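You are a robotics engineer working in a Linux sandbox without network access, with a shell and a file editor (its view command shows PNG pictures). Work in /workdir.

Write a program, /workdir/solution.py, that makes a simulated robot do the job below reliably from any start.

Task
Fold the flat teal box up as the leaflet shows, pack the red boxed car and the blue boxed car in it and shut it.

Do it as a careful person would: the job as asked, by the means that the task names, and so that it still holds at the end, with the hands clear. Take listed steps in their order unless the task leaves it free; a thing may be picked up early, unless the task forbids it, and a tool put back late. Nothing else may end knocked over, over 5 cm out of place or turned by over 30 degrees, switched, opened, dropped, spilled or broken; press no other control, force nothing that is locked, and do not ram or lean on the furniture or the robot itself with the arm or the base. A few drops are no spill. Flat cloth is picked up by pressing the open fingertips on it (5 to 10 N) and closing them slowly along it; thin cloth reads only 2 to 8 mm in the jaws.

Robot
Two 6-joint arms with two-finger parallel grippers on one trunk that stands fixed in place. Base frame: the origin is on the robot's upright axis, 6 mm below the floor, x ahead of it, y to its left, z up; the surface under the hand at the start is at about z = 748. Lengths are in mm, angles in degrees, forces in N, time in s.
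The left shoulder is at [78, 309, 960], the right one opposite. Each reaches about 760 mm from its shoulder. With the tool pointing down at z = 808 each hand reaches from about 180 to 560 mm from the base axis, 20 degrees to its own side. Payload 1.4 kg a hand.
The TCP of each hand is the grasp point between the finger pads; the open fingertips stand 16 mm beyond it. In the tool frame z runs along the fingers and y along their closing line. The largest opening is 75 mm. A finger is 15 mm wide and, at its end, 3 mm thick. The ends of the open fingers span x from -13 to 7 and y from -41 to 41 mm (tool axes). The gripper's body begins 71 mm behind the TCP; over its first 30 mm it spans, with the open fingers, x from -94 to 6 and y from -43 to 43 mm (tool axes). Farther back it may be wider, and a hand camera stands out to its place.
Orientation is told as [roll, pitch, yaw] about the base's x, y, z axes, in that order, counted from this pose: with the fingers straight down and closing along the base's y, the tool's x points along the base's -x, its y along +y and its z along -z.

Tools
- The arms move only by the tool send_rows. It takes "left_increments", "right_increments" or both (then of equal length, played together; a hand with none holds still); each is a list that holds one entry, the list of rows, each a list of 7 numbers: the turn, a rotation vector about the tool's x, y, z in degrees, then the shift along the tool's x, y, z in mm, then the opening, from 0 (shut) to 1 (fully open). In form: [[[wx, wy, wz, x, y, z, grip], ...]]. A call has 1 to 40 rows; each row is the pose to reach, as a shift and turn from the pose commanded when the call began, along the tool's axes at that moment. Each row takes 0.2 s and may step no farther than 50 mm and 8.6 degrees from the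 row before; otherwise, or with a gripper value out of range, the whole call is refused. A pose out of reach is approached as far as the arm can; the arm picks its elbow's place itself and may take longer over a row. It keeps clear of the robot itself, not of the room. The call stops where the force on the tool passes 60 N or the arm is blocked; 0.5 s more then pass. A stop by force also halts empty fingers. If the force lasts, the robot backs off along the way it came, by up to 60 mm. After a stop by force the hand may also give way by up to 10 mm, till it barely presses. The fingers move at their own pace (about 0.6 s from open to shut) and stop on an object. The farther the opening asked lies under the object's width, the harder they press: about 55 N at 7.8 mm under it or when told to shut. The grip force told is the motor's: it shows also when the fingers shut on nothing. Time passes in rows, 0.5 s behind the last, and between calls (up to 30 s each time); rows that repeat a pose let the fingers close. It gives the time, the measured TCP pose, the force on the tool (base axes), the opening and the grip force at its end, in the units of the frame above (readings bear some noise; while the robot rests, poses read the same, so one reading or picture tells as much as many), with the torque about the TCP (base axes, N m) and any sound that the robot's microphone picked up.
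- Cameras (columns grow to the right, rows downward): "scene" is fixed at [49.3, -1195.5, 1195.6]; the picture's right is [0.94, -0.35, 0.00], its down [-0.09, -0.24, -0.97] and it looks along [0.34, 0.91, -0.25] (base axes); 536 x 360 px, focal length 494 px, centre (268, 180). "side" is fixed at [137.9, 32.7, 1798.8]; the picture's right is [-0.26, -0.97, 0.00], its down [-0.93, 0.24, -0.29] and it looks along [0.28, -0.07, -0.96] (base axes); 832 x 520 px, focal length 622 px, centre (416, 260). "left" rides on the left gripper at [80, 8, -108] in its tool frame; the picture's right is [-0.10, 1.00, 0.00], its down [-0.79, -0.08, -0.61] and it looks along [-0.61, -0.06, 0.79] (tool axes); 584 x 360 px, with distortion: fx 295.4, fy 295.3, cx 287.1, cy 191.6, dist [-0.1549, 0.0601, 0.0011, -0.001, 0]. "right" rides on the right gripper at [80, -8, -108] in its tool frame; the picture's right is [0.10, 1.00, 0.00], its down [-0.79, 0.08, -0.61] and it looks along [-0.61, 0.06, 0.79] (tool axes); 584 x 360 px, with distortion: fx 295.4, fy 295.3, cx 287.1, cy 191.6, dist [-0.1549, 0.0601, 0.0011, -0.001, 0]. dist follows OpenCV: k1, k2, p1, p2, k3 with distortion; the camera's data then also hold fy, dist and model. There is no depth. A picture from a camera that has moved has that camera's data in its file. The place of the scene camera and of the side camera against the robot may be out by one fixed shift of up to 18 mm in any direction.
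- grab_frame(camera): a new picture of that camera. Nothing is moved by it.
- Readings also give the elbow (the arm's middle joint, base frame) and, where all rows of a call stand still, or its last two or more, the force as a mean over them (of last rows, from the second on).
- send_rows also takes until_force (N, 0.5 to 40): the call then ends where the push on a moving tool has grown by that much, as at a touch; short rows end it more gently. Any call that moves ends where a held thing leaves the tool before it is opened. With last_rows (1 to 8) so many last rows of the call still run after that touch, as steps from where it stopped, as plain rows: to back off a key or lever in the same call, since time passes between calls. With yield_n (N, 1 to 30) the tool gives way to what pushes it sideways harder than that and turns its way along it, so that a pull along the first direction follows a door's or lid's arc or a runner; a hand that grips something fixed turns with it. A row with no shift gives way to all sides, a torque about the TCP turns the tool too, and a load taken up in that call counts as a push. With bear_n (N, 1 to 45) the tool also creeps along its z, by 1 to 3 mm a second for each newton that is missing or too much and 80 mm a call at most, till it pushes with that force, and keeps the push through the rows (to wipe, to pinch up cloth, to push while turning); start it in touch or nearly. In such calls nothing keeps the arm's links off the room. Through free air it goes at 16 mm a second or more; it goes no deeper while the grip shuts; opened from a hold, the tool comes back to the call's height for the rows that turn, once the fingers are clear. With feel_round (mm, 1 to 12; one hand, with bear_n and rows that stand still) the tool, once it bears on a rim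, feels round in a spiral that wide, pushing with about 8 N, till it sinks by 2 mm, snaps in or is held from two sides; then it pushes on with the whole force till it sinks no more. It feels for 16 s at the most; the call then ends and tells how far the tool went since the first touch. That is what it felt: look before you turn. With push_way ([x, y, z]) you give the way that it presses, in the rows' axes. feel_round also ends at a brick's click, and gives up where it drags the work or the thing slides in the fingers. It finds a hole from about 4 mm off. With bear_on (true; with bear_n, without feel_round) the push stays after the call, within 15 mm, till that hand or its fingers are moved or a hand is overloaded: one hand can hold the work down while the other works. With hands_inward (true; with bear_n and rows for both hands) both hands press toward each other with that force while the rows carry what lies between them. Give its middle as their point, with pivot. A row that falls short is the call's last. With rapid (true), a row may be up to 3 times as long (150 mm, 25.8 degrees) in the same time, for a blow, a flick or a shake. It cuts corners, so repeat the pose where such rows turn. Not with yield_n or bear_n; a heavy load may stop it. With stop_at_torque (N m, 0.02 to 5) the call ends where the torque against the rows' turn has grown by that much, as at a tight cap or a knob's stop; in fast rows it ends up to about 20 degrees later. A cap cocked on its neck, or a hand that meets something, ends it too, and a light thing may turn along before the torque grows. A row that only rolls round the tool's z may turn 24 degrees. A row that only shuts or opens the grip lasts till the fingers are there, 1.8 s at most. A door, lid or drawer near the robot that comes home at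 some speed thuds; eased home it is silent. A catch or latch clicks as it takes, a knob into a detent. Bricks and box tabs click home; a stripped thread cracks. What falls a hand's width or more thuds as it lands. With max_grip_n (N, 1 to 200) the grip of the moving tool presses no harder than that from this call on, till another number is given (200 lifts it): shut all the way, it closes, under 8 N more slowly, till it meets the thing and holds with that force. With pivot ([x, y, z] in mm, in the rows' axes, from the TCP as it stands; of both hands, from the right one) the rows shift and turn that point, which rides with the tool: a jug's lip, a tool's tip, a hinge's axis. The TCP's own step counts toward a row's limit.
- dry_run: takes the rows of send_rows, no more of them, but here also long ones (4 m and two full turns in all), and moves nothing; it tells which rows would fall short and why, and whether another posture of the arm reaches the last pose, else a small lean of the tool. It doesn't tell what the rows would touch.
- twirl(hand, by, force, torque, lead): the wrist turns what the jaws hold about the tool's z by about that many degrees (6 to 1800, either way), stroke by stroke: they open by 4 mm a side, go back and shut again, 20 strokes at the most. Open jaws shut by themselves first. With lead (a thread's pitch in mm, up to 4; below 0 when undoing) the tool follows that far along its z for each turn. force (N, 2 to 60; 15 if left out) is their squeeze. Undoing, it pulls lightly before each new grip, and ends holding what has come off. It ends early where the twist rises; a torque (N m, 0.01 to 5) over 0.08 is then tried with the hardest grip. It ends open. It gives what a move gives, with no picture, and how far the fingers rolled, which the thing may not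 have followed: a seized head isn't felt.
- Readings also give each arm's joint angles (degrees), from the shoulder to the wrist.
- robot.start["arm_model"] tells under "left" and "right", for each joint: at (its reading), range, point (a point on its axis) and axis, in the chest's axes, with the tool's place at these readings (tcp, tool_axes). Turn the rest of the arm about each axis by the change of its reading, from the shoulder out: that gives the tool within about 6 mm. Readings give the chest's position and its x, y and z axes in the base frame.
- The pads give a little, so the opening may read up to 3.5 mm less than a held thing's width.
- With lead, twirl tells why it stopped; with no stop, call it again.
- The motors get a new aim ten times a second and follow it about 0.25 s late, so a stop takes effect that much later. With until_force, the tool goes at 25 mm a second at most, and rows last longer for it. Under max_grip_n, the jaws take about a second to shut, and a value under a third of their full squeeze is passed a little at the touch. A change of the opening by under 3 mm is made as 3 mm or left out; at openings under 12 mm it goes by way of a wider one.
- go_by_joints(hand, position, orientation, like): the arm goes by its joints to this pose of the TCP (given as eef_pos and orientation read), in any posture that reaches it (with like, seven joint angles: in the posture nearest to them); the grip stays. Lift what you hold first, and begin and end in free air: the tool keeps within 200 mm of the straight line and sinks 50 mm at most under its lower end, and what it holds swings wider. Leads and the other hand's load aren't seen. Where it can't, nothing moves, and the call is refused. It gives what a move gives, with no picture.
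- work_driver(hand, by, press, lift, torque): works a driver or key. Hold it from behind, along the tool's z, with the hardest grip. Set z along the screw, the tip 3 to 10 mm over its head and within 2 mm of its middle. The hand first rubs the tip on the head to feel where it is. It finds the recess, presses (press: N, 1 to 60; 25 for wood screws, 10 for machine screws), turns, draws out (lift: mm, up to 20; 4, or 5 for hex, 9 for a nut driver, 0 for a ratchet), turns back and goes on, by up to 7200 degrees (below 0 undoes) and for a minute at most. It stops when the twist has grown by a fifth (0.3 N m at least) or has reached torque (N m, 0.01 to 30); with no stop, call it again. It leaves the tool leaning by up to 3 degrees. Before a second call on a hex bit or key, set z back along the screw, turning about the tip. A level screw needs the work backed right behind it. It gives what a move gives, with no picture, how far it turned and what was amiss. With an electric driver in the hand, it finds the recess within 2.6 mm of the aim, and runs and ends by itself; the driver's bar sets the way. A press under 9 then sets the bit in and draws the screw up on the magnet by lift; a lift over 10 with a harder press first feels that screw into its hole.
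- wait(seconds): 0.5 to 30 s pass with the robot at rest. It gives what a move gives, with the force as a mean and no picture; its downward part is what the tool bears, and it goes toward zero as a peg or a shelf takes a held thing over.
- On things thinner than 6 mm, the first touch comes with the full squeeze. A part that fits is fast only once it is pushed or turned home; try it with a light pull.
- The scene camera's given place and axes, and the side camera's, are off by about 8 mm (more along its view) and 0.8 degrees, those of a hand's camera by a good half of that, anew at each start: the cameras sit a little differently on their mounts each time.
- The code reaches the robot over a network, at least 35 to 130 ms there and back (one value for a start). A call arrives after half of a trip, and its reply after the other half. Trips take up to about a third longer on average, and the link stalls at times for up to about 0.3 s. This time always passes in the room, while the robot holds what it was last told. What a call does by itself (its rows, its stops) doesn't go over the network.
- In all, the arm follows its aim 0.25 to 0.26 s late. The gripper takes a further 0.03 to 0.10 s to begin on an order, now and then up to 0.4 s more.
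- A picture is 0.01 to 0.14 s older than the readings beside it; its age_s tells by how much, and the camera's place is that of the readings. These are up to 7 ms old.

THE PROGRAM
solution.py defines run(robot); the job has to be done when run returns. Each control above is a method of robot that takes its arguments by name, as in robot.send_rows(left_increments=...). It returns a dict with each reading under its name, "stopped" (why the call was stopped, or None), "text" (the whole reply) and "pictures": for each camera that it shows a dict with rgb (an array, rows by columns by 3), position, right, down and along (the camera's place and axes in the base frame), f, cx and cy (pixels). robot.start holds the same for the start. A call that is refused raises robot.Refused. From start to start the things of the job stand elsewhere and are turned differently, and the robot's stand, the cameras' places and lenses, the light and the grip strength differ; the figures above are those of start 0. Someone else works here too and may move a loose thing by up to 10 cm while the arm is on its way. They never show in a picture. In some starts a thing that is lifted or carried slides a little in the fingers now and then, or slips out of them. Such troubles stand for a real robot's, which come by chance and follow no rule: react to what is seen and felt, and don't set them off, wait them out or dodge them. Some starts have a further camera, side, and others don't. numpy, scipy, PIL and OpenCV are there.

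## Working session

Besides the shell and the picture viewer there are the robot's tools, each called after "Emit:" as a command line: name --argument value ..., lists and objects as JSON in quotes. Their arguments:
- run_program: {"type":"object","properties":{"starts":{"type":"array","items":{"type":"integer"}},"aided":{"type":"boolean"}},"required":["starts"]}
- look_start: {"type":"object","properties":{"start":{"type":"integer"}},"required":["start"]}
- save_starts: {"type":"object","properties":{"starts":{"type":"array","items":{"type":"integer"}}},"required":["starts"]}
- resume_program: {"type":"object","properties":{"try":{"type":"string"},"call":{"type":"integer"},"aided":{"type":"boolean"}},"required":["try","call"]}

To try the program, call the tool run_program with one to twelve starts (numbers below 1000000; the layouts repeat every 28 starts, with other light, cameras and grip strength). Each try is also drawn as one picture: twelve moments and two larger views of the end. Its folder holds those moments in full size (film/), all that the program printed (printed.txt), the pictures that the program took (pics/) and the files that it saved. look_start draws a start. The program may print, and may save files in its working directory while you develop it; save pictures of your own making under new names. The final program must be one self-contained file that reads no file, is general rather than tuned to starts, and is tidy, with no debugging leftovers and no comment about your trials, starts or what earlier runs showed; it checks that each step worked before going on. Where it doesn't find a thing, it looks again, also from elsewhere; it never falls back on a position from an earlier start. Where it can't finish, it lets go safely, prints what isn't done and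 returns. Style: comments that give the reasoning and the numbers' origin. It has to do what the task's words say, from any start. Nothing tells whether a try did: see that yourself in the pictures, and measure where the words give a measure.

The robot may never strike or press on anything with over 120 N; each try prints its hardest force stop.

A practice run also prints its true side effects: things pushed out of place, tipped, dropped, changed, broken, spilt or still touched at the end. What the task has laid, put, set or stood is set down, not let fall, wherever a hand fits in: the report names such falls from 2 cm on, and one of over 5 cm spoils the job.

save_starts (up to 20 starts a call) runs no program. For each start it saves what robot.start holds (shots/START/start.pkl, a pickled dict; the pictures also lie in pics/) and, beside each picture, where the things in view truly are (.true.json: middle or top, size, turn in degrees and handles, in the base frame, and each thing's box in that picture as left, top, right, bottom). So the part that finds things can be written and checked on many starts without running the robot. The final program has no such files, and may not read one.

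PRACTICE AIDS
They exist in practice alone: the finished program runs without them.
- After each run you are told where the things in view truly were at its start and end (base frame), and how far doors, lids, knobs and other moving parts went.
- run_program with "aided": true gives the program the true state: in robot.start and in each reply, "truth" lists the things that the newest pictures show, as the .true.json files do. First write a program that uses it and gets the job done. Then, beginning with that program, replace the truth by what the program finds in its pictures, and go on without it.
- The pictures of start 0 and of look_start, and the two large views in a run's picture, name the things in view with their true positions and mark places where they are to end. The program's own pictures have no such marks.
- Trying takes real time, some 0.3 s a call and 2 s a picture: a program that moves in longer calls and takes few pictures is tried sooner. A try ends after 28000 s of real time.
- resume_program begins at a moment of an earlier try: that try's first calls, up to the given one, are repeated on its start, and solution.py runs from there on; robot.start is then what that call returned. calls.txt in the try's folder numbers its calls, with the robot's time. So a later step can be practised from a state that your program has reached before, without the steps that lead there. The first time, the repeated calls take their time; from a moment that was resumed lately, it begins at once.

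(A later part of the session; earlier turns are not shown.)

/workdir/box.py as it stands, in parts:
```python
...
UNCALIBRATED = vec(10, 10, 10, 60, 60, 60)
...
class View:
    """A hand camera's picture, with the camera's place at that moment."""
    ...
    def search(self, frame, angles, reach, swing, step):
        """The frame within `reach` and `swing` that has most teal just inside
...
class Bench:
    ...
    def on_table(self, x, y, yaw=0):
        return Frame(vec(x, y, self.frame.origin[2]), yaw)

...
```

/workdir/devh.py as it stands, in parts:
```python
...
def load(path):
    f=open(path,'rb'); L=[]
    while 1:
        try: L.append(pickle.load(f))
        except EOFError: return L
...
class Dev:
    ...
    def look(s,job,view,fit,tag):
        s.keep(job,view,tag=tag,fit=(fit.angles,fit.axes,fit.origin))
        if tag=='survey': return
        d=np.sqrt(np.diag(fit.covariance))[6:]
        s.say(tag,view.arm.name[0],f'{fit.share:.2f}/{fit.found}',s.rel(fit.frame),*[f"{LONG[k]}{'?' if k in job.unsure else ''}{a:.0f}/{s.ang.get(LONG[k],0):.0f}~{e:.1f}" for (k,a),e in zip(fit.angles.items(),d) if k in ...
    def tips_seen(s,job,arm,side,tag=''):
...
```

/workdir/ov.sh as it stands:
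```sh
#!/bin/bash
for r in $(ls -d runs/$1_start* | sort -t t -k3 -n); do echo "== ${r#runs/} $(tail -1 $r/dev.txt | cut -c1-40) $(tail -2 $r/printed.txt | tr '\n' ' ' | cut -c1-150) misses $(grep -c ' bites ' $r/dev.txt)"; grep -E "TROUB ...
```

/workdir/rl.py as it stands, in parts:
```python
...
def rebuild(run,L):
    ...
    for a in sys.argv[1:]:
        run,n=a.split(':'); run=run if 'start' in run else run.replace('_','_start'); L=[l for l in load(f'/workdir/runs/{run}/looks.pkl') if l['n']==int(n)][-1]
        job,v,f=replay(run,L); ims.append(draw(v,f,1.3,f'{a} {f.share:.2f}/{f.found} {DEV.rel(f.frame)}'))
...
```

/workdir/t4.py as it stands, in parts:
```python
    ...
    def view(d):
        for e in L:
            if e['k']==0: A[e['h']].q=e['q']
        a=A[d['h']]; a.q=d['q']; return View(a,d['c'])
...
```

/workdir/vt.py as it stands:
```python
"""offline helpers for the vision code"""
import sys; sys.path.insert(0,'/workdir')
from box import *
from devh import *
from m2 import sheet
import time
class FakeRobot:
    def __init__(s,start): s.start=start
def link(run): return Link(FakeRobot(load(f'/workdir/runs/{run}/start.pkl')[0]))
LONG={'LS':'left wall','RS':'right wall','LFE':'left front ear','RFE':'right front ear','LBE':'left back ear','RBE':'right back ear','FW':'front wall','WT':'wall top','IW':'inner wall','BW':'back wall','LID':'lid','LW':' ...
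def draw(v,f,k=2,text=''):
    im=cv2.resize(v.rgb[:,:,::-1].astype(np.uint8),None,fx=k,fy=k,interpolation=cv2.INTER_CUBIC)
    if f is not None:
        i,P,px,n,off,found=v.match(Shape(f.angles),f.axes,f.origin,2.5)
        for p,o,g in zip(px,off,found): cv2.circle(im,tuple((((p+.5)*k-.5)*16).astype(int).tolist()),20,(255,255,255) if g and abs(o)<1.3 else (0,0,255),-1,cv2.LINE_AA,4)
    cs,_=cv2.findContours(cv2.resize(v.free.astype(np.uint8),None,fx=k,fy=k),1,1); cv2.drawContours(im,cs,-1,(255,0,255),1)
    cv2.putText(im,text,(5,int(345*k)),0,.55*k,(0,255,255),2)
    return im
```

Emit:
run_program --starts '[433,416,436,437,438,439,440,441]' --aided true

```text
start 433: the program ran to its end; ended at 1179 s after 691 calls; force stops 1, the hardest at 60 N; side effects: none; picture: runs/125_start433/film.png
truly, at the start (base frame, mm): flat teal box middle [307.0, -11.0, 739.0], turned -65.0 degrees; boxed car middle [397.0, 241.0, 752.0], turned 119.0 degrees; flat teal box inside top [308.0, -10.0, 740.0], turned -65.0 degrees; boxed car middle [343.0, -238.0, 752.0], turned 57.0 degrees; flat teal box left back ear middle [346.0, 116.0, 739.0], turned to 0.0 degrees (shut 90.0, open 0.0); flat teal box left lid wing middle [431.0, 145.0, 739.0], turned to 0.0 degrees (shut 90.0, open 0.0); flat teal box right side middle [349.0, -100.0, 739.0], turned to 0.0 degrees (shut 90.0, open 0.0); flat teal box right front ear middle [265.0, -139.0, 739.0], turned to -0.0 degrees (shut 90.0, open 0.0); flat teal box left side middle [265.0, 78.0, 739.0], turned to 0.0 degrees (shut 90.0, open 0.0); flat teal box right back ear middle [430.0, -61.0, 739.0], turned to 0.0 degrees (shut 90.0, open 0.0); flat teal box back wall middle [389.0, 28.0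, 739.0], turned to -0.0 degrees (shut 90.0, open 0.0); flat teal box lid middle [466.0, 65.0, 739.0], turned to -0.0 degrees (shut 90.0, open 0.0); square mast middle [399.0, 408.0, 817.0], turned -92.0 degrees; intake manifold middle [387.0, -393.0, 749.0], turned -92.0 degrees; battery cover middle [258.0, 373.0, 750.0], turned -92.0 degrees; flat teal box lid flap middle [539.0, 100.0, 739.0], turned to 0.0 degrees (shut 90.0, open 0.0)
truly, at the end (base frame, mm): flat teal box middle [332.0, 27.0, 739.0], turned -156.0 degrees; boxed car middle [358.0, 36.0, 755.0], turned 114.0 degrees; flat teal box inside top [333.0, 25.0, 740.0], turned -156.0 degrees; boxed car middle [305.0, 13.0, 755.0], turned 114.0 degrees; square mast middle [399.0, 408.0, 817.0], turned -92.0 degrees; battery cover middle [258.0, 373.0, 750.0], turned -92.0 degrees; crank pulley middle [277.0, -388.0, 745.0], turned -92.0 degrees; flat teal box wall top middle [305.0, 87.0, 782.0], turned to 91.2 degrees (shut 90.0, open 0.0); flat teal box left front ear middle [351.0, 107.0, 761.0], turned to 89.5 degrees (shut 90.0, open 0.0); intake manifold middle [387.0, -393.0, 749.0], turned -92.0 degrees; flat teal box front wall middle [304.0, 90.0, 761.0], turned to 89.3 degrees (shut 90.0, open 0.0); flat teal box inner wall middle [307.0, 84.0, 761.0], turned to 87.8 degrees (shut 90.0, open 0.0); flat teal box lid flap middle [309.0, 79.0, 758.0], turned to 84.0 degrees (shut 90.0, open 0.0); flat teal box right front ear middle [260.0, 67.0, 761.0], turned to 89.5 degrees (shut 90.0, open 0.0); block battery middle [261.0, 453.0, 748.0], turned -92.0 degrees; flat teal box right back ear middle [311.0, -55.0, 760.0], turned to 89.3 degrees (shut 90.0, open 0.0)
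truly, parts that move: flat teal box left back ear turns from 90 (shut) to 0 (open) degrees: 0 at the start, -74.2 to 172 on the way, 89.3 at the end; flat teal box left lid wing turns from 90 (shut) to 0 (open) degrees: 0 at the start, 0 to 156.1 on the way, 89 at the end; flat teal box right side turns from 90 (shut) to 0 (open) degrees: 0 at the start, 0 to 134.4 on the way, 89.7 at the end; flat teal box right front ear turns from 90 (shut) to 0 (open) degrees: -0 at the start, -0.5 to 149.9 on the way, 89.5 at the end; flat teal box left side turns from 90 (shut) to 0 (open) degrees: 0 at the start, 0 to 159.6 on the way, 89.7 at the end; flat teal box right back ear turns from 90 (shut) to 0 (open) degrees: 0 at the start, -1 to 172 on the way, 89.3 at the end; flat teal box back wall turns from 90 (shut) to 0 (open) degrees: -0 at the start, -2.2 to 90.6 on the way, 87.3 at the end; flat teal box lid turns from 90 (shut) to 0 (open) degrees: -0 at the start, -0.4 to 95.7 on the way, 95.5 at the end

start 416: the program ran to its end; ended at 1102 s after 633 calls; force stops 0; side effects: none; picture: runs/125_start416/film.png
truly, at the start (base frame, mm): flat teal box middle [347.0, -73.0, 743.0], turned -107.0 degrees; boxed car middle [331.0, 243.0, 756.0], turned 18.0 degrees; flat teal box inside top [348.0, -73.0, 744.0], turned -107.0 degrees; boxed car middle [345.0, -285.0, 755.0], turned -118.0 degrees; flat teal box right side middle [318.0, -167.0, 743.0], turned to 0.0 degrees (shut 90.0, open 0.0); flat teal box right back ear middle [404.0, -193.0, 743.0], turned to 0.0 degrees (shut 90.0, open 0.0); flat teal box left front ear middle [287.0, 48.0, 743.0], turned to -0.0 degrees (shut 90.0, open 0.0); flat teal box left side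 middle [375.0, 21.0, 743.0], turned to 0.0 degrees (shut 90.0, open 0.0); flat teal box right front ear middle [229.0, -139.0, 743.0], turned to -0.0 degrees (shut 90.0, open 0.0); flat teal box back wall middle [433.0, -99.0, 743.0], turned to -0.0 degrees (shut 90.0, open 0.0); flat teal box right lid wing middle [492.0, -210.0, 743.0], turned to 0.0 degrees (shut 90.0, open 0.0); flat teal box front wall middle [260.0, -46.0, 743.0], turned to -0.0 degrees (shut 90.0, open 0.0); flat teal box wall top middle [236.0, -39.0, 743.0], turned to -0.0 degrees (shut 90.0, open 0.0); flat teal box inner wall middle [213.0, -32.0, 743.0], turned to 0.0 degrees (shut 90.0, open 0.0); flat teal box lid middle [515.0, -125.0, 743.0], turned to -0.0 degrees (shut 90.0, open 0.0); flat teal box left back ear middle [461.0, -6.0, 743.0], turned to 0.0 degrees (shut 90.0, open 0.0)
truly, at the end (base frame, mm): flat teal box middle [318.0, 58.0, 743.0], turned -158.0 degrees; boxed car middle [348.0, 65.0, 758.0], turned -68.0 degrees; flat teal box inside top [319.0, 56.0, 744.0], turned -158.0 degrees; boxed car middle [293.0, 44.0, 758.0], turned -68.0 degrees; square mast middle [390.0, 364.0, 825.0], turned -95.0 degrees; battery cover middle [247.0, 336.0, 754.0], turned -95.0 degrees; flat teal box wall top middle [294.0, 119.0, 786.0], turned to 90.2 degrees (shut 90.0, open 0.0); flat teal box left front ear middle [340.0, 138.0, 765.0], turned to 89.5 degrees (shut 90.0, open 0.0); flat teal box front wall middle [292.0, 122.0, 765.0], turned to 89.3 degrees (shut 90.0, open 0.0); flat teal box inner wall middle [295.0, 116.0, 765.0], turned to 88.8 degrees (shut 90.0, open 0.0); flat teal box lid flap middle [297.0, 111.0, 762.0], turned to 83.8 degrees (shut 90.0,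 open 0.0); flat teal box right front ear middle [248.0, 101.0, 765.0], turned to 89.5 degrees (shut 90.0, open 0.0); block battery middle [255.0, 416.0, 752.0], turned -95.0 degrees; intake manifold middle [338.0, -435.0, 753.0], turned -95.0 degrees; flat teal box left side middle [389.0, 87.0, 765.0], turned to 89.7 degrees (shut 90.0, open 0.0); flat teal box left lid wing middle [387.0, 80.0, 766.0], turned to 92.2 degrees (shut 90.0, open 0.0)
truly, parts that move: flat teal box right side turns from 90 (shut) to 0 (open) degrees: 0 at the start, 0 to 128 on the way, 89.7 at the end; flat teal box right back ear turns from 90 (shut) to 0 (open) degrees: 0 at the start, -0.3 to 172 on the way, 89.4 at the end; flat teal box left front ear turns from 90 (shut) to 0 (open) degrees: -0 at the start, -71 to 150.5 on the way, 89.5 at the end; flat teal box left side turns from 90 (shut) to 0 (open) degrees: 0 at the start, 0 to 159.1 on the way, 89.7 at the end; flat teal box right front ear turns from 90 (shut) to 0 (open) degrees: -0 at the start, -0 to 146.7 on the way, 89.5 at the end; flat teal box back wall turns from 90 (shut) to 0 (open) degrees: -0 at the start, -2.7 to 90.6 on the way, 87.3 at the end; flat teal box right lid wing turns from 90 (shut) to 0 (open) degrees: 0 at the start, 0 to 172 on the way, 90.7 at the end; flat teal box front wall turns from 90 (shut) to 0 (open) degrees: -0 at the start, -0 to 90.7 on the way, 89.3 at the end

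start 436: the program ran to its end; ended at 934 s after 520 calls; force stops 0; side effects: none; picture: runs/125_start436/film.png
truly, at the start (base frame, mm): flat teal box middle [316.0, -48.0, 736.0], turned -104.0 degrees; boxed car middle [474.0, 129.0, 747.0], turned -169.0 degrees; flat teal box inside top [318.0, -48.0, 737.0], turned -104.0 degrees; boxed car middle [332.0, -304.0, 747.0], turned 126.0 degrees; square mast middle [415.0, 353.0, 821.0], turned -94.0 degrees; start tree base middle [421.0, 523.0, 755.0], turned -94.0 degrees; knurled top nut middle [273.0, 477.0, 746.0], turned 176.0 degrees; block battery middle [278.0, 402.0, 745.0], turned -94.0 degrees; white lamp pod middle [275.0, 568.0, 746.0], turned -94.0 degrees; battery cover middle [273.0, 322.0, 747.0], turned -94.0 degrees; carburetor middle [263.0, -519.0, 748.0], turned -94.0 degrees; crank pulley middle [273.0, -439.0, 743.0], turned -94.0 degrees; start tree leaflet middle [620.0, 510.0, 867.0], turned -94.0 degrees; finned valve cover middle [373.0, -526.0, 744.0], turned -94.0 degrees; intake manifold middle [383.0, -447.0, 746.0], turned -94.0 degrees; model engine leaflet middle [542.0, -668.0, 867.0], turned -94.0 degrees
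truly, at the end (base frame, mm): flat teal box middle [336.0, 41.0, 736.0], turned -157.0 degrees; boxed car middle [366.0, 51.0, 750.0], turned 113.0 degrees; flat teal box inside top [337.0, 39.0, 737.0], turned -157.0 degrees; boxed car middle [311.0, 27.0, 750.0], turned -67.0 degrees; square mast middle [415.0, 353.0, 821.0], turned -94.0 degrees; battery cover middle [273.0, 322.0, 747.0], turned -94.0 degrees; flat teal box wall top middle [311.0, 102.0, 779.0], turned to 89.2 degrees (shut 90.0, open 0.0); flat teal box left front ear middle [356.0, 121.0, 758.0], turned to 89.5 degrees (shut 90.0, open 0.0); block battery middle [278.0, 402.0, 745.0], turned -94.0 degrees; flat teal box front wall middle [309.0, 105.0, 758.0], turned to 89.3 degrees (shut 90.0, open 0.0); flat teal box inner wall middle [312.0, 98.0, 758.0], turned to 89.8 degrees (shut 90.0, open 0.0); flat teal box lid flap middle [314.0, 94.0, 756.0], turned to 84.0 degrees (shut 90.0, open 0.0); flat teal box right front ear middle [265.0, 82.0, 758.0], turned to 89.5 degrees (shut 90.0, open 0.0); crank pulley middle [273.0, -439.0, 743.0], turned -94.0 degrees; flat teal box left side middle [407.0, 71.0, 758.0], turned to 89.7 degrees (shut 90.0, open 0.0); intake manifold middle [383.0, -447.0, 746.0], turned -94.0 degrees
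truly, parts that move: flat teal box right back ear turns from 90 (shut) to 0 (open) degrees: 0 at the start, -0.4 to 172 on the way, 89.5 at the end; flat teal box right side turns from 90 (shut) to 0 (open) degrees: 0 at the start, 0 to 129 on the way, 89.7 at the end; flat teal box right lid wing turns from 90 (shut) to 0 (open) degrees: 0 at the start, 0 to 172 on the way, 90.4 at the end; flat teal box right front ear turns from 90 (shut) to 0 (open) degrees: -0 at the start, -0 to 147.3 on the way, 89.5 at the end; flat teal box left front ear turns from 90 (shut) to 0 (open) degrees: -0 at the start, -50.2 to 146.2 on the way, 89.5 at the end; flat teal box left side turns from 90 (shut) to 0 (open) degrees: 0 at the start, 0 to 152.9 on the way, 89.7 at the end; flat teal box left back ear turns from 90 (shut) to 0 (open) degrees: 0 at the start, -50.1 to 172 on the way, 89.8 at the end; flat teal box front wall turns from 90 (shut) to 0 (open) degrees: -0 at the start, -0 to 90.7 on the way, 89.3 at the end

start 437: the program ran to its end; ended at 915 s after 539 calls; force stops 0; side effects: none; picture: runs/125_start437/film.png
truly, at the start (base frame, mm): flat teal box middle [339.0, -50.0, 749.0], turned -84.0 degrees; boxed car middle [398.0, 164.0, 761.0], turned 133.0 degrees; flat teal box inside top [341.0, -50.0, 750.0], turned -84.0 degrees; boxed car middle [265.0, -247.0, 761.0], turned 58.0 degrees; square mast middle [323.0, 385.0, 830.0], turned -85.0 degrees; block battery middle [180.0, 414.0, 758.0], turned -85.0 degrees; flat teal box right front ear middle [256.0, -157.0, 749.0], turned to -0.0 degrees (shut 90.0, open 0.0); start tree base middle [304.0, 554.0, 767.0], turned -85.0 degrees; knurled top nut middle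 [164.0, 488.0, 758.0], turned -175.0 degrees; flat teal box right side middle [349.0, -148.0, 749.0], turned to 0.0 degrees (shut 90.0, open 0.0); battery cover middle [186.0, 334.0, 760.0], turned -85.0 degrees; flat teal box front wall middle [249.0, -59.0, 749.0], turned to -0.0 degrees (shut 90.0, open 0.0); start tree leaflet middle [502.0, 570.0, 880.0], turned -85.0 degrees; flat teal box wall top middle [224.0, -62.0, 749.0], turned to -0.0 degrees (shut 90.0, open 0.0); flat teal box inner wall middle [199.0, -64.0, 749.0], turned to 0.0 degrees (shut 90.0, open 0.0); white lamp pod middle [153.0, 577.0, 759.0], turned -85.0 degrees
truly, at the end (base frame, mm): flat teal box middle [332.0, 30.0, 749.0], turned -154.0 degrees; boxed car middle [362.0, 38.0, 764.0], turned 117.0 degrees; flat teal box inside top [333.0, 29.0, 750.0], turned -154.0 degrees; boxed car middle [308.0, 13.0, 764.0], turned 116.0 degrees; square mast middle [323.0, 385.0, 830.0], turned -85.0 degrees; flat teal box wall top middle [303.0, 90.0, 792.0], turned to 89.3 degrees (shut 90.0, open 0.0); flat teal box left front ear middle [347.0, 111.0, 770.0], turned to 89.5 degrees (shut 90.0, open 0.0); battery cover middle [186.0, 334.0, 760.0], turned -85.0 degrees; crank pulley middle [296.0, -420.0, 755.0], turned -85.0 degrees; flat teal box front wall middle [301.0, 93.0, 770.0], turned to 89.3 degrees (shut 90.0, open 0.0); flat teal box inner wall middle [304.0, 86.0, 771.0], turned to 89.8 degrees (shut 90.0, open 0.0); intake manifold middle [406.0, -411.0, 759.0], turned -85.0 degrees; flat teal box lid flap middle [307.0, 82.0, 768.0], turned to 83.9 degrees (shut 90.0, open 0.0); flat teal box right front ear middle [259.0, 68.0, 770.0], turned to 89.5 degrees (shut 90.0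, open 0.0); block battery middle [180.0, 414.0, 758.0], turned -85.0 degrees; flat teal box left side middle [401.0, 64.0, 770.0], turned to 89.7 degrees (shut 90.0, open 0.0)
truly, parts that move: flat teal box right front ear turns from 90 (shut) to 0 (open) degrees: -0 at the start, -2.4 to 146.3 on the way, 89.5 at the end; flat teal box right side turns from 90 (shut) to 0 (open) degrees: 0 at the start, 0 to 135.5 on the way, 89.7 at the end; flat teal box front wall turns from 90 (shut) to 0 (open) degrees: -0 at the start, -0 to 90.7 on the way, 89.3 at the end; flat teal box wall top turns from 90 (shut) to 0 (open) degrees: -0 at the start, -0 to 90.6 on the way, 89.3 at the end; flat teal box inner wall turns from 90 (shut) to 0 (open) degrees: 0 at the start, 0 to 119.3 on the way, 89.8 at the end; flat teal box right back ear turns from 90 (shut) to 0 (open) degrees: 0 at the start, -2.4 to 172 on the way, 89.6 at the end; flat teal box left side turns from 90 (shut) to 0 (open) degrees: 0 at the start, 0 to 160.1 on the way, 89.7 at the end; flat teal box left back ear turns from 90 (shut) to 0 (open) degrees: 0 at the start, -75.6 to 172 on the way, 89.4 at the end

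start 438: the program ran to its end; ended at 851 s after 479 calls; force stops 0; side effects: none; picture: runs/125_start438/film.png
truly, at the start (base frame, mm): flat teal box middle [418.0, 56.0, 733.0], turned -90.0 degrees; boxed car middle [300.0, 221.0, 746.0], turned 164.0 degrees; flat teal box inside top [420.0, 56.0, 735.0], turned -90.0 degrees; boxed car middle [359.0, -218.0, 747.0], turned 114.0 degrees; flat teal box left front ear middle [326.0, 155.0, 733.0], turned to -0.0 degrees (shut 90.0, open 0.0); flat teal box right front ear middle [325.0, -41.0, 733.0], turned to -0.0 degrees (shut 90.0, open 0.0); flat teal box inner wall middle [278.0, 57.0, 733.0], turned to 0.0 degrees (shut 90.0, open 0.0); flat teal box wall top middle [302.0, 57.0, 733.0], turned to -0.0 degrees (shut 90.0, open 0.0); flat teal box front wall middle [327.0, 57.0, 733.0], turned to -0.0 degrees (shut 90.0, open 0.0); flat teal box left side middle [418.0, 155.0, 733.0], turned to 0.0 degrees (shut 90.0, open 0.0); flat teal box right side middle [418.0, -42.0, 733.0], turned to 0.0 degrees (shut 90.0, open 0.0); crank pulley middle [302.0, -292.0, 740.0], turned -97.0 degrees; intake manifold middle [411.0, -305.0, 745.0], turned -97.0 degrees; flat teal box right back ear middle [508.0, -42.0, 733.0], turned to 0.0 degrees (shut 90.0, open 0.0); flat teal box left back ear middle [509.0, 154.0, 733.0], turned to 0.0 degrees (shut 90.0, open 0.0); carburetor middle [288.0, -371.0, 745.0], turned -97.0 degrees
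truly, at the end (base frame, mm): flat teal box middle [331.0, 35.0, 733.0], turned -157.0 degrees; boxed car middle [359.0, 43.0, 749.0], turned 113.0 degrees; flat teal box inside top [332.0, 33.0, 735.0], turned -157.0 degrees; boxed car middle [307.0, 17.0, 749.0], turned -67.0 degrees; crank pulley middle [302.0, -292.0, 740.0], turned -97.0 degrees; carburetor middle [288.0, -371.0, 745.0], turned -97.0 degrees; intake manifold middle [411.0, -305.0, 745.0], turned -97.0 degrees; flat teal box wall top middle [305.0, 96.0, 777.0], turned to 89.4 degrees (shut 90.0, open 0.0); flat teal box left front ear middle [350.0, 115.0, 755.0], turned to 89.5 degrees (shut 90.0, open 0.0); finned valve cover middle [397.0, -384.0, 741.0], turned -97.0 degrees; flat teal box front wall middle [303.0, 99.0, 755.0], turned to 89.3 degrees (shut 90.0, open 0.0); flat teal box inner wall middle [306.0, 92.0, 755.0], turned to 89.6 degrees (shut 90.0, open 0.0); flat teal box lid flap middle [308.0, 88.0, 753.0], turned to 84.1 degrees (shut 90.0, open 0.0); flat teal box right front ear middle [259.0, 76.0, 755.0], turned to 89.5 degrees (shut 90.0, open 0.0); battery cover middle [341.0, 468.0, 745.0], turned -97.0 degrees; flat teal box left side middle [401.0, 65.0, 755.0], turned to 89.6 degrees (shut 90.0, open 0.0)
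truly, parts that move: flat teal box left front ear turns from 90 (shut) to 0 (open) degrees: -0 at the start, -51.1 to 149.8 on the way, 89.5 at the end; flat teal box right front ear turns from 90 (shut) to 0 (open) degrees: -0 at the start, -0 to 145.6 on the way, 89.5 at the end; flat teal box inner wall turns from 90 (shut) to 0 (open) degrees: 0 at the start, 0 to 119.5 on the way, 89.6 at the end; flat teal box wall top turns from 90 (shut) to 0 (open) degrees: -0 at the start, -0 to 90.7 on the way, 89.4 at the end; flat teal box front wall turns from 90 (shut) to 0 (open) degrees: -0 at the start, -0 to 90.7 on the way, 89.3 at the end; flat teal box left side turns from 90 (shut) to 0 (open) degrees: 0 at the start, 0 to 153.2 on the way, 89.6 at the end; flat teal box right side turns from 90 (shut) to 0 (open) degrees: 0 at the start, 0 to 132.9 on the way, 89.6 at the end; flat teal box right back ear turns from 90 (shut) to 0 (open) degrees: 0 at the start, -0.6 to 171.9 on the way, 89.4 at the end

start 439: the program ran to its end; ended at 192 s after 145 calls; force stops 0; side effects: none; picture: runs/125_start439/film.png
truly, at the start (base frame, mm): flat teal box middle [308.0, 77.0, 742.0], turned -86.0 degrees; boxed car middle [415.0, 380.0, 756.0], turned 46.0 degrees; flat teal box inside top [310.0, 77.0, 744.0], turned -86.0 degrees; boxed car middle [313.0, -111.0, 756.0], turned 173.0 degrees; square mast middle [347.0, 528.0, 823.0], turned -85.0 degrees; block battery middle [204.0, 555.0, 751.0], turned -85.0 degrees; flat teal box right side middle [315.0, -21.0, 742.0], turned to 0.0 degrees (shut 90.0, open 0.0); knurled top nut middle [187.0, 628.0, 752.0], turned -175.0 degrees; flat teal box right front ear middle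 [223.0, -27.0, 742.0], turned to -0.0 degrees (shut 90.0, open 0.0); battery cover middle [212.0, 475.0, 753.0], turned -85.0 degrees; flat teal box front wall middle [218.0, 71.0, 742.0], turned to -0.0 degrees (shut 90.0, open 0.0); start tree base middle [327.0, 697.0, 760.0], turned -85.0 degrees; flat teal box wall top middle [193.0, 69.0, 742.0], turned to -0.0 degrees (shut 90.0, open 0.0); flat teal box right back ear middle [405.0, -14.0, 742.0], turned to 0.0 degrees (shut 90.0, open 0.0); white lamp pod middle [175.0, 718.0, 753.0], turned -85.0 degrees; flat teal box inner wall middle [169.0, 68.0, 742.0], turned to -0.0 degrees (shut 90.0, open 0.0)
truly, at the end (base frame, mm): flat teal box middle [308.0, 77.0, 742.0], turned -86.0 degrees; boxed car middle [415.0, 380.0, 756.0], turned 46.0 degrees; flat teal box inside top [310.0, 77.0, 744.0], turned -86.0 degrees; boxed car middle [313.0, -111.0, 756.0], turned 173.0 degrees; crank pulley middle [333.0, -277.0, 749.0], turned -85.0 degrees; carburetor middle [335.0, -357.0, 753.0], turned -85.0 degrees; flat teal box left side middle [302.0, 175.0, 742.0], turned to 0.0 degrees (shut 90.0, open 0.0); intake manifold middle [442.0, -267.0, 753.0], turned -85.0 degrees; flat teal box left back ear middle [392.0, 181.0, 742.0], turned to 0.0 degrees (shut 90.0, open 0.0); finned valve cover middle [445.0, -347.0, 750.0], turned -85.0 degrees; flat teal box left front ear middle [209.0, 169.0, 742.0], turned to -0.0 degrees (shut 90.0, open 0.0); flat teal box left lid wing middle [481.0, 177.0, 742.0], turned to 0.0 degrees (shut 90.0, open 0.0); flat teal box back wall middle [399.0, 84.0, 742.0], turned to -0.0 degrees (shut 90.0, open 0.0); square mast middle [347.0, 528.0, 823.0], turned -85.0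 degrees; battery cover middle [212.0, 475.0, 753.0], turned -85.0 degrees; flat teal box front wall middle [218.0, 71.0, 742.0], turned to -0.0 degrees (shut 90.0, open 0.0)
truly, parts that move: flat teal box right side turns from 90 (shut) to 0 (open) degrees: 0 at the start, 0 to 0 on the way, 0 at the end; flat teal box right front ear turns from 90 (shut) to 0 (open) degrees: -0 at the start, -0 to -0 on the way, -0 at the end; flat teal box front wall turns from 90 (shut) to 0 (open) degrees: -0 at the start, -0 to -0 on the way, -0 at the end; flat teal box wall top turns from 90 (shut) to 0 (open) degrees: -0 at the start, -0 to -0 on the way, -0 at the end; flat teal box right back ear turns from 90 (shut) to 0 (open) degrees: 0 at the start, 0 to 0 on the way, 0 at the end; flat teal box inner wall turns from 90 (shut) to 0 (open) degrees: -0 at the start, -0 to -0 on the way, -0 at the end; flat teal box left side turns from 90 (shut) to 0 (open) degrees: 0 at the start, 0 to 0 on the way, 0 at the end; flat teal box left back ear turns from 90 (shut) to 0 (open) degrees: 0 at the start, 0 to 0 on the way, 0 at the end
FAILED 0

start 440: the program ran to its end; ended at 984 s after 545 calls; force stops 0; side effects: none; picture: runs/125_start440/film.png
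truly, at the start (base frame, mm): flat teal box middle [401.0, -14.0, 742.0], turned -98.0 degrees; boxed car middle [461.0, 234.0, 756.0], turned 92.0 degrees; flat teal box inside top [403.0, -14.0, 744.0], turned -98.0 degrees; boxed car middle [426.0, -188.0, 756.0], turned 161.0 degrees; flat teal box right side middle [388.0, -112.0, 742.0], turned to 0.0 degrees (shut 90.0, open 0.0); flat teal box right front ear middle [296.0, -99.0, 742.0], turned to -0.0 degrees (shut 90.0, open 0.0); flat teal box right back ear middle [477.0, -124.0, 742.0], turned to 0.0 degrees (shut 90.0, open 0.0); battery cover middle [338.0, 420.0, 754.0], turned -94.0 degrees; crank pulley middle [334.0, -342.0, 749.0], turned -94.0 degrees; flat teal box front wall middle [311.0, -2.0, 742.0], turned to -0.0 degrees (shut 90.0, open 0.0); block battery middle [344.0, 499.0, 751.0], turned -94.0 degrees; flat teal box wall top middle [287.0, 2.0, 742.0], turned to -0.0 degrees (shut 90.0, open 0.0); intake manifold middle [444.0, -350.0, 753.0], turned -94.0 degrees; flat teal box back wall middle [491.0, -27.0, 742.0], turned to -0.0 degrees (shut 90.0, open 0.0); square mast middle [480.0, 450.0, 826.0], turned -94.0 degrees; flat teal box inner wall middle [262.0, 5.0, 742.0], turned to 0.0 degrees (shut 90.0, open 0.0)
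truly, at the end (base frame, mm): flat teal box middle [332.0, 38.0, 742.0], turned -156.0 degrees; boxed car middle [360.0, 44.0, 759.0], turned 114.0 degrees; flat teal box inside top [332.0, 37.0, 744.0], turned -156.0 degrees; boxed car middle [308.0, 21.0, 759.0], turned -67.0 degrees; crank pulley middle [334.0, -342.0, 749.0], turned -94.0 degrees; flat teal box wall top middle [305.0, 99.0, 785.0], turned to 87.9 degrees (shut 90.0, open 0.0); flat teal box left front ear middle [351.0, 118.0, 764.0], turned to 89.5 degrees (shut 90.0, open 0.0); battery cover middle [338.0, 420.0, 754.0], turned -94.0 degrees; flat teal box front wall middle [304.0, 102.0, 764.0], turned to 89.3 degrees (shut 90.0, open 0.0); flat teal box inner wall middle [307.0, 95.0, 764.0], turned to 91.1 degrees (shut 90.0, open 0.0); carburetor middle [324.0, -421.0, 753.0], turned -94.0 degrees; flat teal box lid flap middle [308.0, 91.0, 765.0], turned to 85.3 degrees (shut 90.0, open 0.0); intake manifold middle [444.0, -350.0, 753.0], turned -94.0 degrees; flat teal box right front ear middle [260.0, 79.0, 764.0], turned to 89.5 degrees (shut 90.0, open 0.0); square mast middle [480.0, 450.0, 826.0], turned -94.0 degrees; flat teal box left side middle [402.0, 69.0, 764.0], turned to 89.4 degrees (shut 90.0, open 0.0)
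truly, parts that move: flat teal box right side turns from 90 (shut) to 0 (open) degrees: 0 at the start, 0 to 134.1 on the way, 89.4 at the end; flat teal box right front ear turns from 90 (shut) to 0 (open) degrees: -0 at the start, -0.1 to 145.1 on the way, 89.5 at the end; flat teal box right back ear turns from 90 (shut) to 0 (open) degrees: 0 at the start, -0.6 to 172 on the way, 89.4 at the end; flat teal box front wall turns from 90 (shut) to 0 (open) degrees: -0 at the start, -0 to 90.7 on the way, 89.3 at the end; flat teal box wall top turns from 90 (shut) to 0 (open) degrees: -0 at the start, -0 to 89.1 on the way, 87.9 at the end; flat teal box back wall turns from 90 (shut) to 0 (open) degrees: -0 at the start, -2.2 to 90.6 on the way, 87.2 at the end; flat teal box inner wall turns from 90 (shut) to 0 (open) degrees: 0 at the start, 0 to 120.2 on the way, 91.1 at the end; flat teal box left front ear turns from 90 (shut) to 0 (open) degrees: -0 at the start, -43.3 to 148.1 on the way, 89.5 at the end

start 441: the program ran to its end; ended at 1192 s after 755 calls; force stops 0; side effects: none; picture: runs/125_start441/film.png
truly, at the start (base frame, mm): flat teal box middle [359.0, 41.0, 740.0], turned -57.0 degrees; boxed car middle [333.0, 281.0, 752.0], turned -123.0 degrees; flat teal box inside top [360.0, 42.0, 741.0], turned -57.0 degrees; boxed car middle [581.0, -140.0, 752.0], turned -36.0 degrees; carburetor middle [339.0, -410.0, 750.0], turned -89.0 degrees; finned valve cover middle [449.0, -409.0, 748.0], turned -89.0 degrees; battery cover middle [286.0, 430.0, 752.0], turned -89.0 degrees; block battery middle [285.0, 510.0, 748.0], turned -89.0 degrees; square mast middle [426.0, 471.0, 830.0], turned -89.0 degrees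; crank pulley middle [343.0, -330.0, 746.0], turned -89.0 degrees; knurled top nut middle [274.0, 585.0, 750.0], turned -179.0 degrees; intake manifold middle [453.0, -329.0, 750.0], turned -89.0 degrees; model engine leaflet middle [629.0, -537.0, 871.0], turned -89.0 degrees; white lamp pod middle [270.0, 675.0, 750.0], turned -89.0 degrees; start tree base middle [419.0, 641.0, 760.0], turned -89.0 degrees; flat teal box left back ear middle [381.0, 172.0, 740.0], turned to 0.0 degrees (shut 90.0, open 0.0)
truly, at the end (base frame, mm): flat teal box middle [332.0, 32.0, 740.0], turned -156.0 degrees; boxed car middle [359.0, 41.0, 755.0], turned 114.0 degrees; flat teal box inside top [332.0, 30.0, 741.0], turned -156.0 degrees; boxed car middle [307.0, 14.0, 755.0], turned 114.0 degrees; crank pulley middle [343.0, -330.0, 746.0], turned -89.0 degrees; flat teal box wall top middle [305.0, 92.0, 783.0], turned to 88.2 degrees (shut 90.0, open 0.0); flat teal box left front ear middle [350.0, 112.0, 761.0], turned to 89.5 degrees (shut 90.0, open 0.0); carburetor middle [339.0, -410.0, 750.0], turned -89.0 degrees; flat teal box front wall middle [303.0, 95.0, 761.0], turned to 89.3 degrees (shut 90.0, open 0.0); intake manifold middle [453.0, -329.0, 750.0], turned -89.0 degrees; battery cover middle [286.0, 430.0, 752.0], turned -89.0 degrees; flat teal box inner wall middle [306.0, 89.0, 762.0], turned to 90.8 degrees (shut 90.0, open 0.0); flat teal box lid flap middle [308.0, 84.0, 760.0], turned to 84.4 degrees (shut 90.0, open 0.0); square mast middle [426.0, 471.0, 830.0], turned -89.0 degrees; flat teal box right front ear middle [260.0, 72.0, 761.0], turned to 89.5 degrees (shut 90.0, open 0.0); finned valve cover middle [449.0, -409.0, 748.0], turned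 -89.0 degrees
truly, parts that move: flat teal box left back ear turns from 90 (shut) to 0 (open) degrees: 0 at the start, -47.6 to 172 on the way, 89.4 at the end; flat teal box left side turns from 90 (shut) to 0 (open) degrees: 0 at the start, 0 to 152.4 on the way, 89.6 at the end; flat teal box left lid wing turns from 90 (shut) to 0 (open) degrees: 0 at the start, 0 to 172 on the way, 90.2 at the end; flat teal box right front ear turns from 90 (shut) to 0 (open) degrees: -0 at the start, -0 to 145.6 on the way, 89.5 at the end; flat teal box left front ear turns from 90 (shut) to 0 (open) degrees: -0 at the start, -47.6 to 135.9 on the way, 89.5 at the end; flat teal box back wall turns from 90 (shut) to 0 (open) degrees: -0 at the start, -0.9 to 90.6 on the way, 87.2 at the end; flat teal box front wall turns from 90 (shut) to 0 (open) degrees: -0 at the start, -0 to 90.7 on the way, 89.3 at the end; flat teal box lid turns from 90 (shut) to 0 (open) degrees: -0 at the start, -0.1 to 95.2 on the way, 95.2 at the end
```

```bash
cd /workdir; ./ov.sh 125 170 8; cat > t_sv.py <<'E'
"""replay the survey looks of a run: t_sv.py 125_439 [first]"""
from rl import *
run=sys.argv[1].replace('_','_start'); k0=int(sys.argv[2]) if len(sys.argv)>2 else 0
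Ls=[l for l in load(f'runs/{run}/looks.pkl') if l['tag']=='survey'][k0:k0+8]; ims=[]
for L in Ls:
    job,arm=rebuild(run,L); arm.q=L['q']; view=View(arm,L['c'])
    frames=[view.search(job.on_table(390,0,yaw),{},200,30,12) for yaw in range(-120,181,60)]
    b=max(frames,key=lambda f:f[0])
    fit=view.fit(b[1],{},UNCALIBRATED,reaches=(24,16,12,8,5,2.5,2.5))
    print(L['h'],f'{fit.share:.2f}/{fit.found}',b[1].origin,b[1].yaw,fit.frame.origin,round(fit.frame.yaw,1),L['box'])
    ims.append(draw(view,fit,1.0,f'{fit.share:.2f}/{fit.found}'))
cv2.imwrite('v/a.png',np.vstack([np.hstack(ims[i:i+2]) for i in range(0,len(ims),2)]))
E
python t_sv.py 125_439
```

```text
== 125_start416 633 1102s DONE  misses 1
586 the lid has sprung open shut:1910 check_shut:1919 <320 56 743 -65 0> FL45 LBE88 LID52
== 125_start433 691 1179s DONE  misses 0
198 the box has left its place fold_sides:1952 raise_side_wall:1531 crease:1508 hover:1113  
286 the box has left its place fold_sides:1952 raise_side_wall:1531 crease:1508 hover:1113  
459 801s NOTE ['stopped in row 8 (right hand): the force on the tool passed its limit at 60 N (the readings are from after the stop) one']
459 stopped in row 8 (right hand): the force on the tool passed its limit at 60 N (the readings are from after the stop) fold_wings:1983 <genexpr>:1983 crease:1513 stradd
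== 125_start436 520 934s DONE  misses 1
135 the right wall is out of reach fold_sides:1952 raise_side_wall:1526  
== 125_start437 539 914s DONE  misses 0
== 125_start438 479 851s DONE  misses 0
== 125_start439 145 192s let go   FAILED 0  misses 0
19 the blank is not in sight survey:1035 <308 77 742 4 0> 
48 the blank is not in sight survey:1035  
77 the blank is not in sight survey:1035  
106 the blank is not in sight survey:1035  
135 the blank is not in sight survey:1035  
== 125_start440 545 984s DONE  misses 0
== 125_start441 755 1192s DONE  misses 0
65 stopped in row 2 (right hand): the held thing left the tool lay_out:1932 put_aside:1394 pick_car:1348  
130 stopped in row 6 (right hand): the held thing left the tool lay_out:1932 put_aside:1398 carry_car:1353  
314 the left wall is out of reach fold_sides:1952 raise_side_wall:1526  
527 stopped in row 9 (right hand): the held thing left the tool fold_wings:1983 <genexpr>:1983 crease:1513 straddle:1571 <327 59 741 -67 1> LW31
left 1.00/292 [322.  64. 740.] 6.0 [308.8  75.1 744.7] 4.1 [308.0, 77.0, 742.0, 4.0, 0]
left 1.00/287 [310.  52. 740.] 6.0 [307.4  75.2 745.7] 4.0 [308.0, 77.0, 742.0, 4.0, 0]
left 0.99/323 [310.  64. 740.] 0.0 [309.1  75.1 745.6] 4.2 [308.0, 77.0, 742.0, 4.0, 0]
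left 0.19/53 [418.  76. 740.] 186.0 [451.1 104.9 759.1] 183.7 [308.0, 77.0, 742.0, 4.0, 0]
right 0.72/151 [370.  88. 740.] 12.0 [349.5  88.5 713.5] 3.3 [308.0, 77.0, 742.0, 4.0, 0]
right 1.00/388 [322. 100. 740.] 0.0 [321.7  87.8 739.7] 1.7 [308.0, 77.0, 742.0, 4.0, 0]
right 1.00/280 [310. 100. 740.] 0.0 [316.8  91.9 738.7] 1.4 [308.0, 77.0, 742.0, 4.0, 0]
right 0.19/53 [442. 100. 740.] 186.0 [421.4  97.9 762.4] 185.8 [308.0, 77.0, 742.0, 4.0, 0]
```

View /workdir/v/a.png

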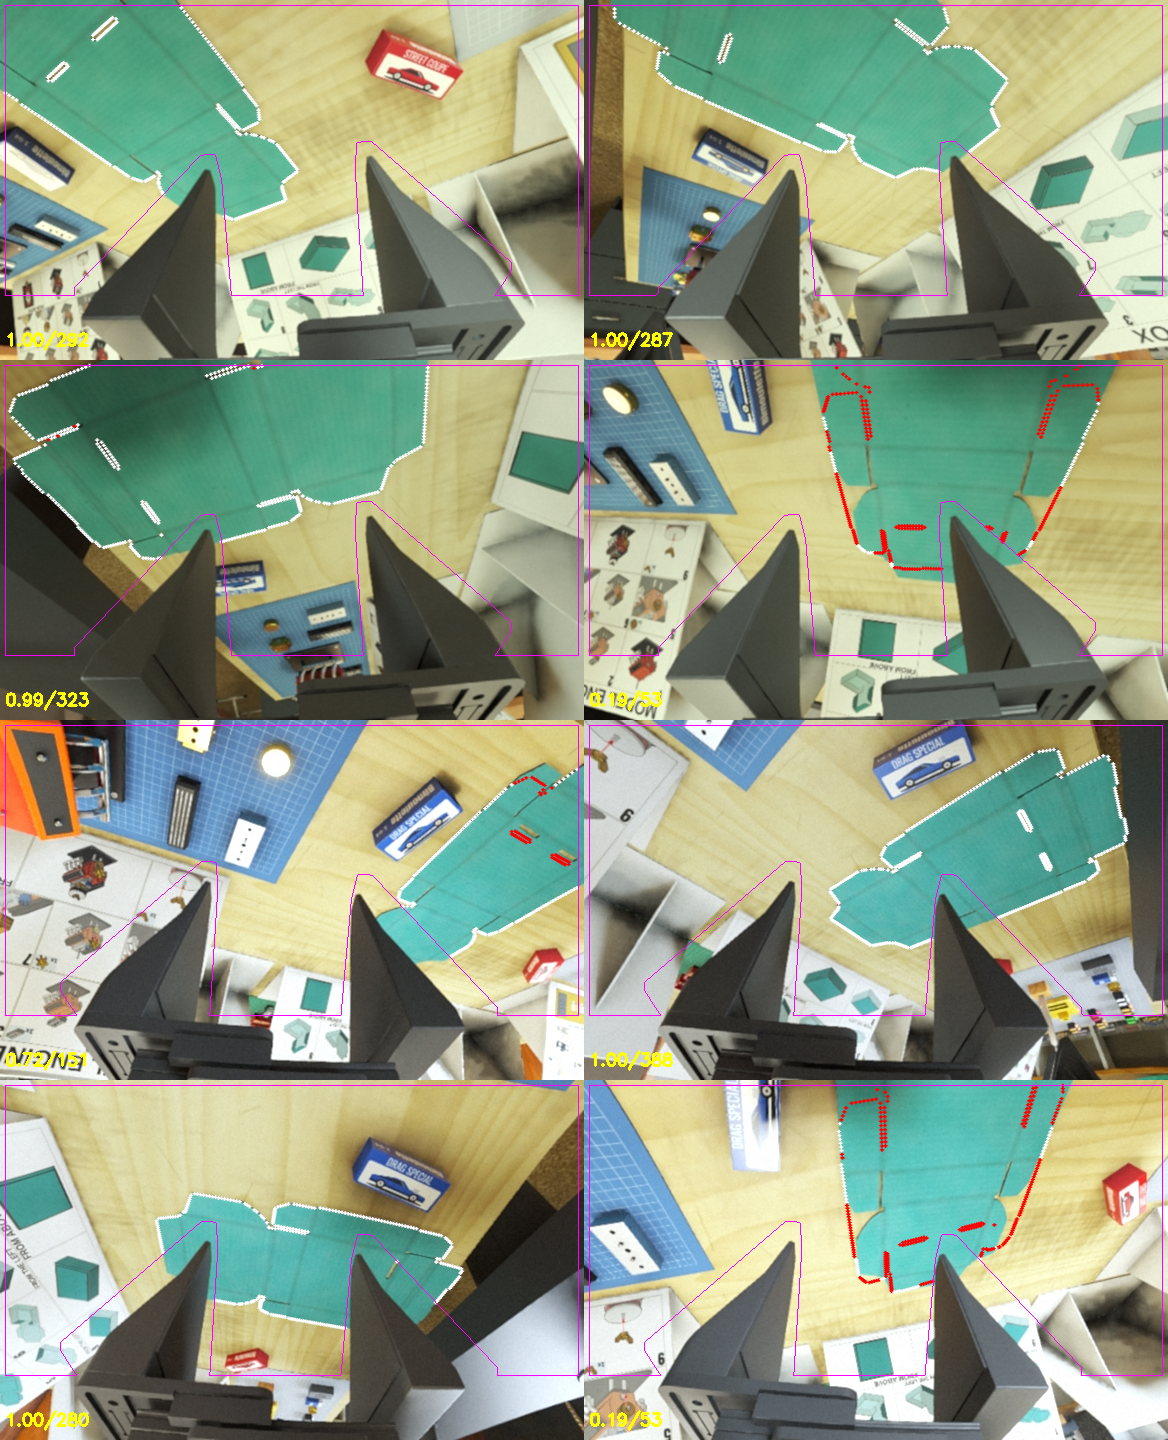

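```bash
cd /workdir && grep -n "itertools" src/a_*.py; grep -n "Fit\b" src/*.py | head; sed -n '/^class Fit/,/^class View/p' src/d_*.py; sed -n '/def search/,/def scan/p' src/d_*.py | head -60; sed -n '/SAVED 9/,$p' runs/125_start416/dev.txt | cut -c1-170 | head -60
```

```text
14:from itertools import product
src/d_view.py:4:Fit = namedtuple('Fit', 'frame angles axes origin covariance found share seen')
src/d_view.py:174:        return Fit(level, now, axes, origin, covariance, good.sum(), good.sum() / max(len(good), 1), seen)
    def search(self, frame, angles, reach, swing, step):
        """The frame within `reach` and `swing` that has most teal just inside
        the box's outline and least just outside, with that score."""
        eye, margin = frame.from_base(self.eye), 1.1 * step
        _, points, _, across = Shape(angles).edges(eye, margin / norm(eye), lambda points: points[:, 0] < np.inf)
        every = len(points) // 90 + 1
        probes = np.array([points - margin * across, points + margin * across])[:, ::every]
        grid = np.arange(-reach, reach + 0.1, step)
        shifts = np.array([(x, y, 0) for x in grid for y in grid])
        teal, best = cv2.GaussianBlur(self.teal, (0, 0), 1.5) * self.free, []
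        for yaw in np.linspace(-swing, swing, 2 * int(swing / step * 2) + 1):
            turned = Frame(frame.origin, frame.yaw + yaw)
            inside, outside = self.lookup(teal, self.pixels(turned.to_base(probes)[:, None] + shifts[:, None]))
            # An outline across plain card or plain table counts against a place.
            scores = (np.sum(inside - outside - 0.6 * abs(inside * outside), axis=1)
                      - np.linalg.norm(shifts, axis=1) / step / 3 - abs(yaw) / step)
            best.append((scores.max(), Frame(frame.origin + shifts[scores.argmax()], turned.yaw)))
        return max(best, key=lambda b: b[0])

    def scan(self, fit, name, low, high):
553 957s SAVED 9
555 960s look l 0.96/183 [-0.2 -1.6 -0.7  0.2] BW?36/36~1.8
558 963s look r 0.96/406 [-0.7 -2.6  0.4  0.7]
562 976s up [ 53.7   0.  149.1] 72.2 g0 <335 34 743 -65 0> BW91 LID10
563 978s slid 46 [63.1 -0.4 89.2] 72.2 g0  
565 981s shove 2.2 lag 1.7 [28.1  0.  65.1] [34.8  2.7 64.2] 72.2 g0 <335 35 743 -65 0> LID59 WT90
566 982s backed [-0.1  0.  -0.3] [36.2  2.  60. ] 51.1 g0 <335 35 743 -66 0> LID64
568 986s look l 0.95/138 [-0.7 -1.9 -1.1  0.2] LID?64/63~1.7
570 989s 64 56 4.0 front [32.6  0.9 60.5] rear [77.9  1.1 32.1] [-65.3  -0.1  95.9] 0.0 g38 <332 38 743 -66 0> 
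571 990s 64 71 4.0 front [27.3 -0.  61.8] rear [71.8 -0.2 32.8] [-58.5   0.7  90.9] 0.0 g38 <331 38 743 -66 0> FL68
572 992s 64 108 4.0 front [26.8 -0.4 61.9] rear [71.6 -0.4 32.7] [-50.4   1.8  82.5] 0.0 g38 <334 33 743 -67 0> BW87 FL70 LID73
573 993s 66 108 3.5 front [27.  -0.7 61.3] rear [71.8 -0.7 32.1] [-51.    1.5  80.7] 0.0 g38 <333 33 743 -67 0> 
574 995s 73 106 3.0 front [28.2 -0.4 55.7] rear [73.5 -0.3 27.1] [-53.3   1.   65.3] 0.0 g38 <334 32 743 -67 0> FL66 LID82 RBE89
575 997s 79 103 2.5 front [28.3 -0.4 50.3] rear [73.4 -0.4 22.4] [-56.2   1.2  55.1] 0.0 g38 <333 31 743 -66 0> FL45 LID87
576 998s 85 103 2.1 front [28.1 -0.4 48.5] rear [73.6 -0.4 20.3] [-56.7   0.3  53.3] 0.0 g38  FL37
577 1000s eased <333 32 743 -66 0> 
579 1002s pressed [21.2  0.2 46.6] 69.8 g2 <332 34 743 -66 0> BW91 FL33
585 1018s cars [np.float64(0.55), np.float64(0.69)]
586 1020s TROUBLE the lid has sprung open shut:1910 check_shut:1919 <320 56 743 -65 0> FL45 LBE88 LID52
596 1029s let go  
598 1031s look l 0.95/283 [ 1.9  0.1  0.7 -0.3] BW?51/52~1.6 LID?53/52~1.6 FL?44/45~0.6
601 1037s look l 0.97/191 [-0.7 -0.9 -0.7 -0.5]
604 1041s look r 0.94/232 [-3.2 -2.3  0.7 -0.4]
607 1054s low [27.2 -0.7 67. ] 56.2 g0 <319 57 743 -65 0> LID65
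608 1055s shove 2.2 lag -1.4 [22.2  0.  67.5] [21.1  0.8 66.4] 72.2 g0  BW86 LID73
609 1056s backed [ 0.1 -0.   0.3] [23.8  0.1 61.9] 58.1 g0  LID76
611 1059s look l 0.92/107 [-1.4 -1.8 -0.8 -0.7] LID?74/76~1.5
613 1062s 72 44 4.0 front [23.7  0.  61.9] rear [74.3  0.  29.4] [-72.6   0.7  78.6] 0.0 g41  
614 1064s 72 59 4.0 front [20.2 -0.8 62.8] rear [70.6 -0.8 30.1] [-64.4   3.5  74.6] 0.0 g41 <317 61 743 -66 0> FL66
615 1066s 72 108 4.0 front [23.9 -1.7 61.6] rear [75.1 -2.  29.3] [-56.2   1.9  66.6] 0.0 g41 <319 56 743 -67 0> FL79 LID79
616 1067s 72 108 4.6 front [24.1 -1.6 61.5] rear [75.3 -1.9 29.4] [-55.7   1.7  66.3] 0.0 g42  
617 1068s 73 106 5.1 front [24.  -2.2 60.4] rear [75.2 -2.6 28.3] [-55.5   1.3  65.7] 0.0 g41 <319 55 743 -67 0> 
618 1070s 79 103 5.4 front [22.5 -1.7 58.4] rear [73.5 -1.7 26.7] [-52.5   2.9  51.9] 0.0 g41 <320 58 743 -68 0> FL102
619 1072s 85 103 4.3 front [22.1 -1.4 56.5] rear [73.5 -1.7 24.6] [-53.5   2.6  49. ] 0.0 g41  LID82
620 1073s eased <319 57 743 -68 0> BW87 FL85 LID94
622 1075s pressed [19.2 -1.4 41.5] 70.2 g1 <319 58 743 -68 0> 
628 1091s cars [0, 0]
631 1097s look r 0.90/175 [ 0.8  3.5  0.8 -0.1]
633 1102s proud -1.0
633 1102s DONE
```

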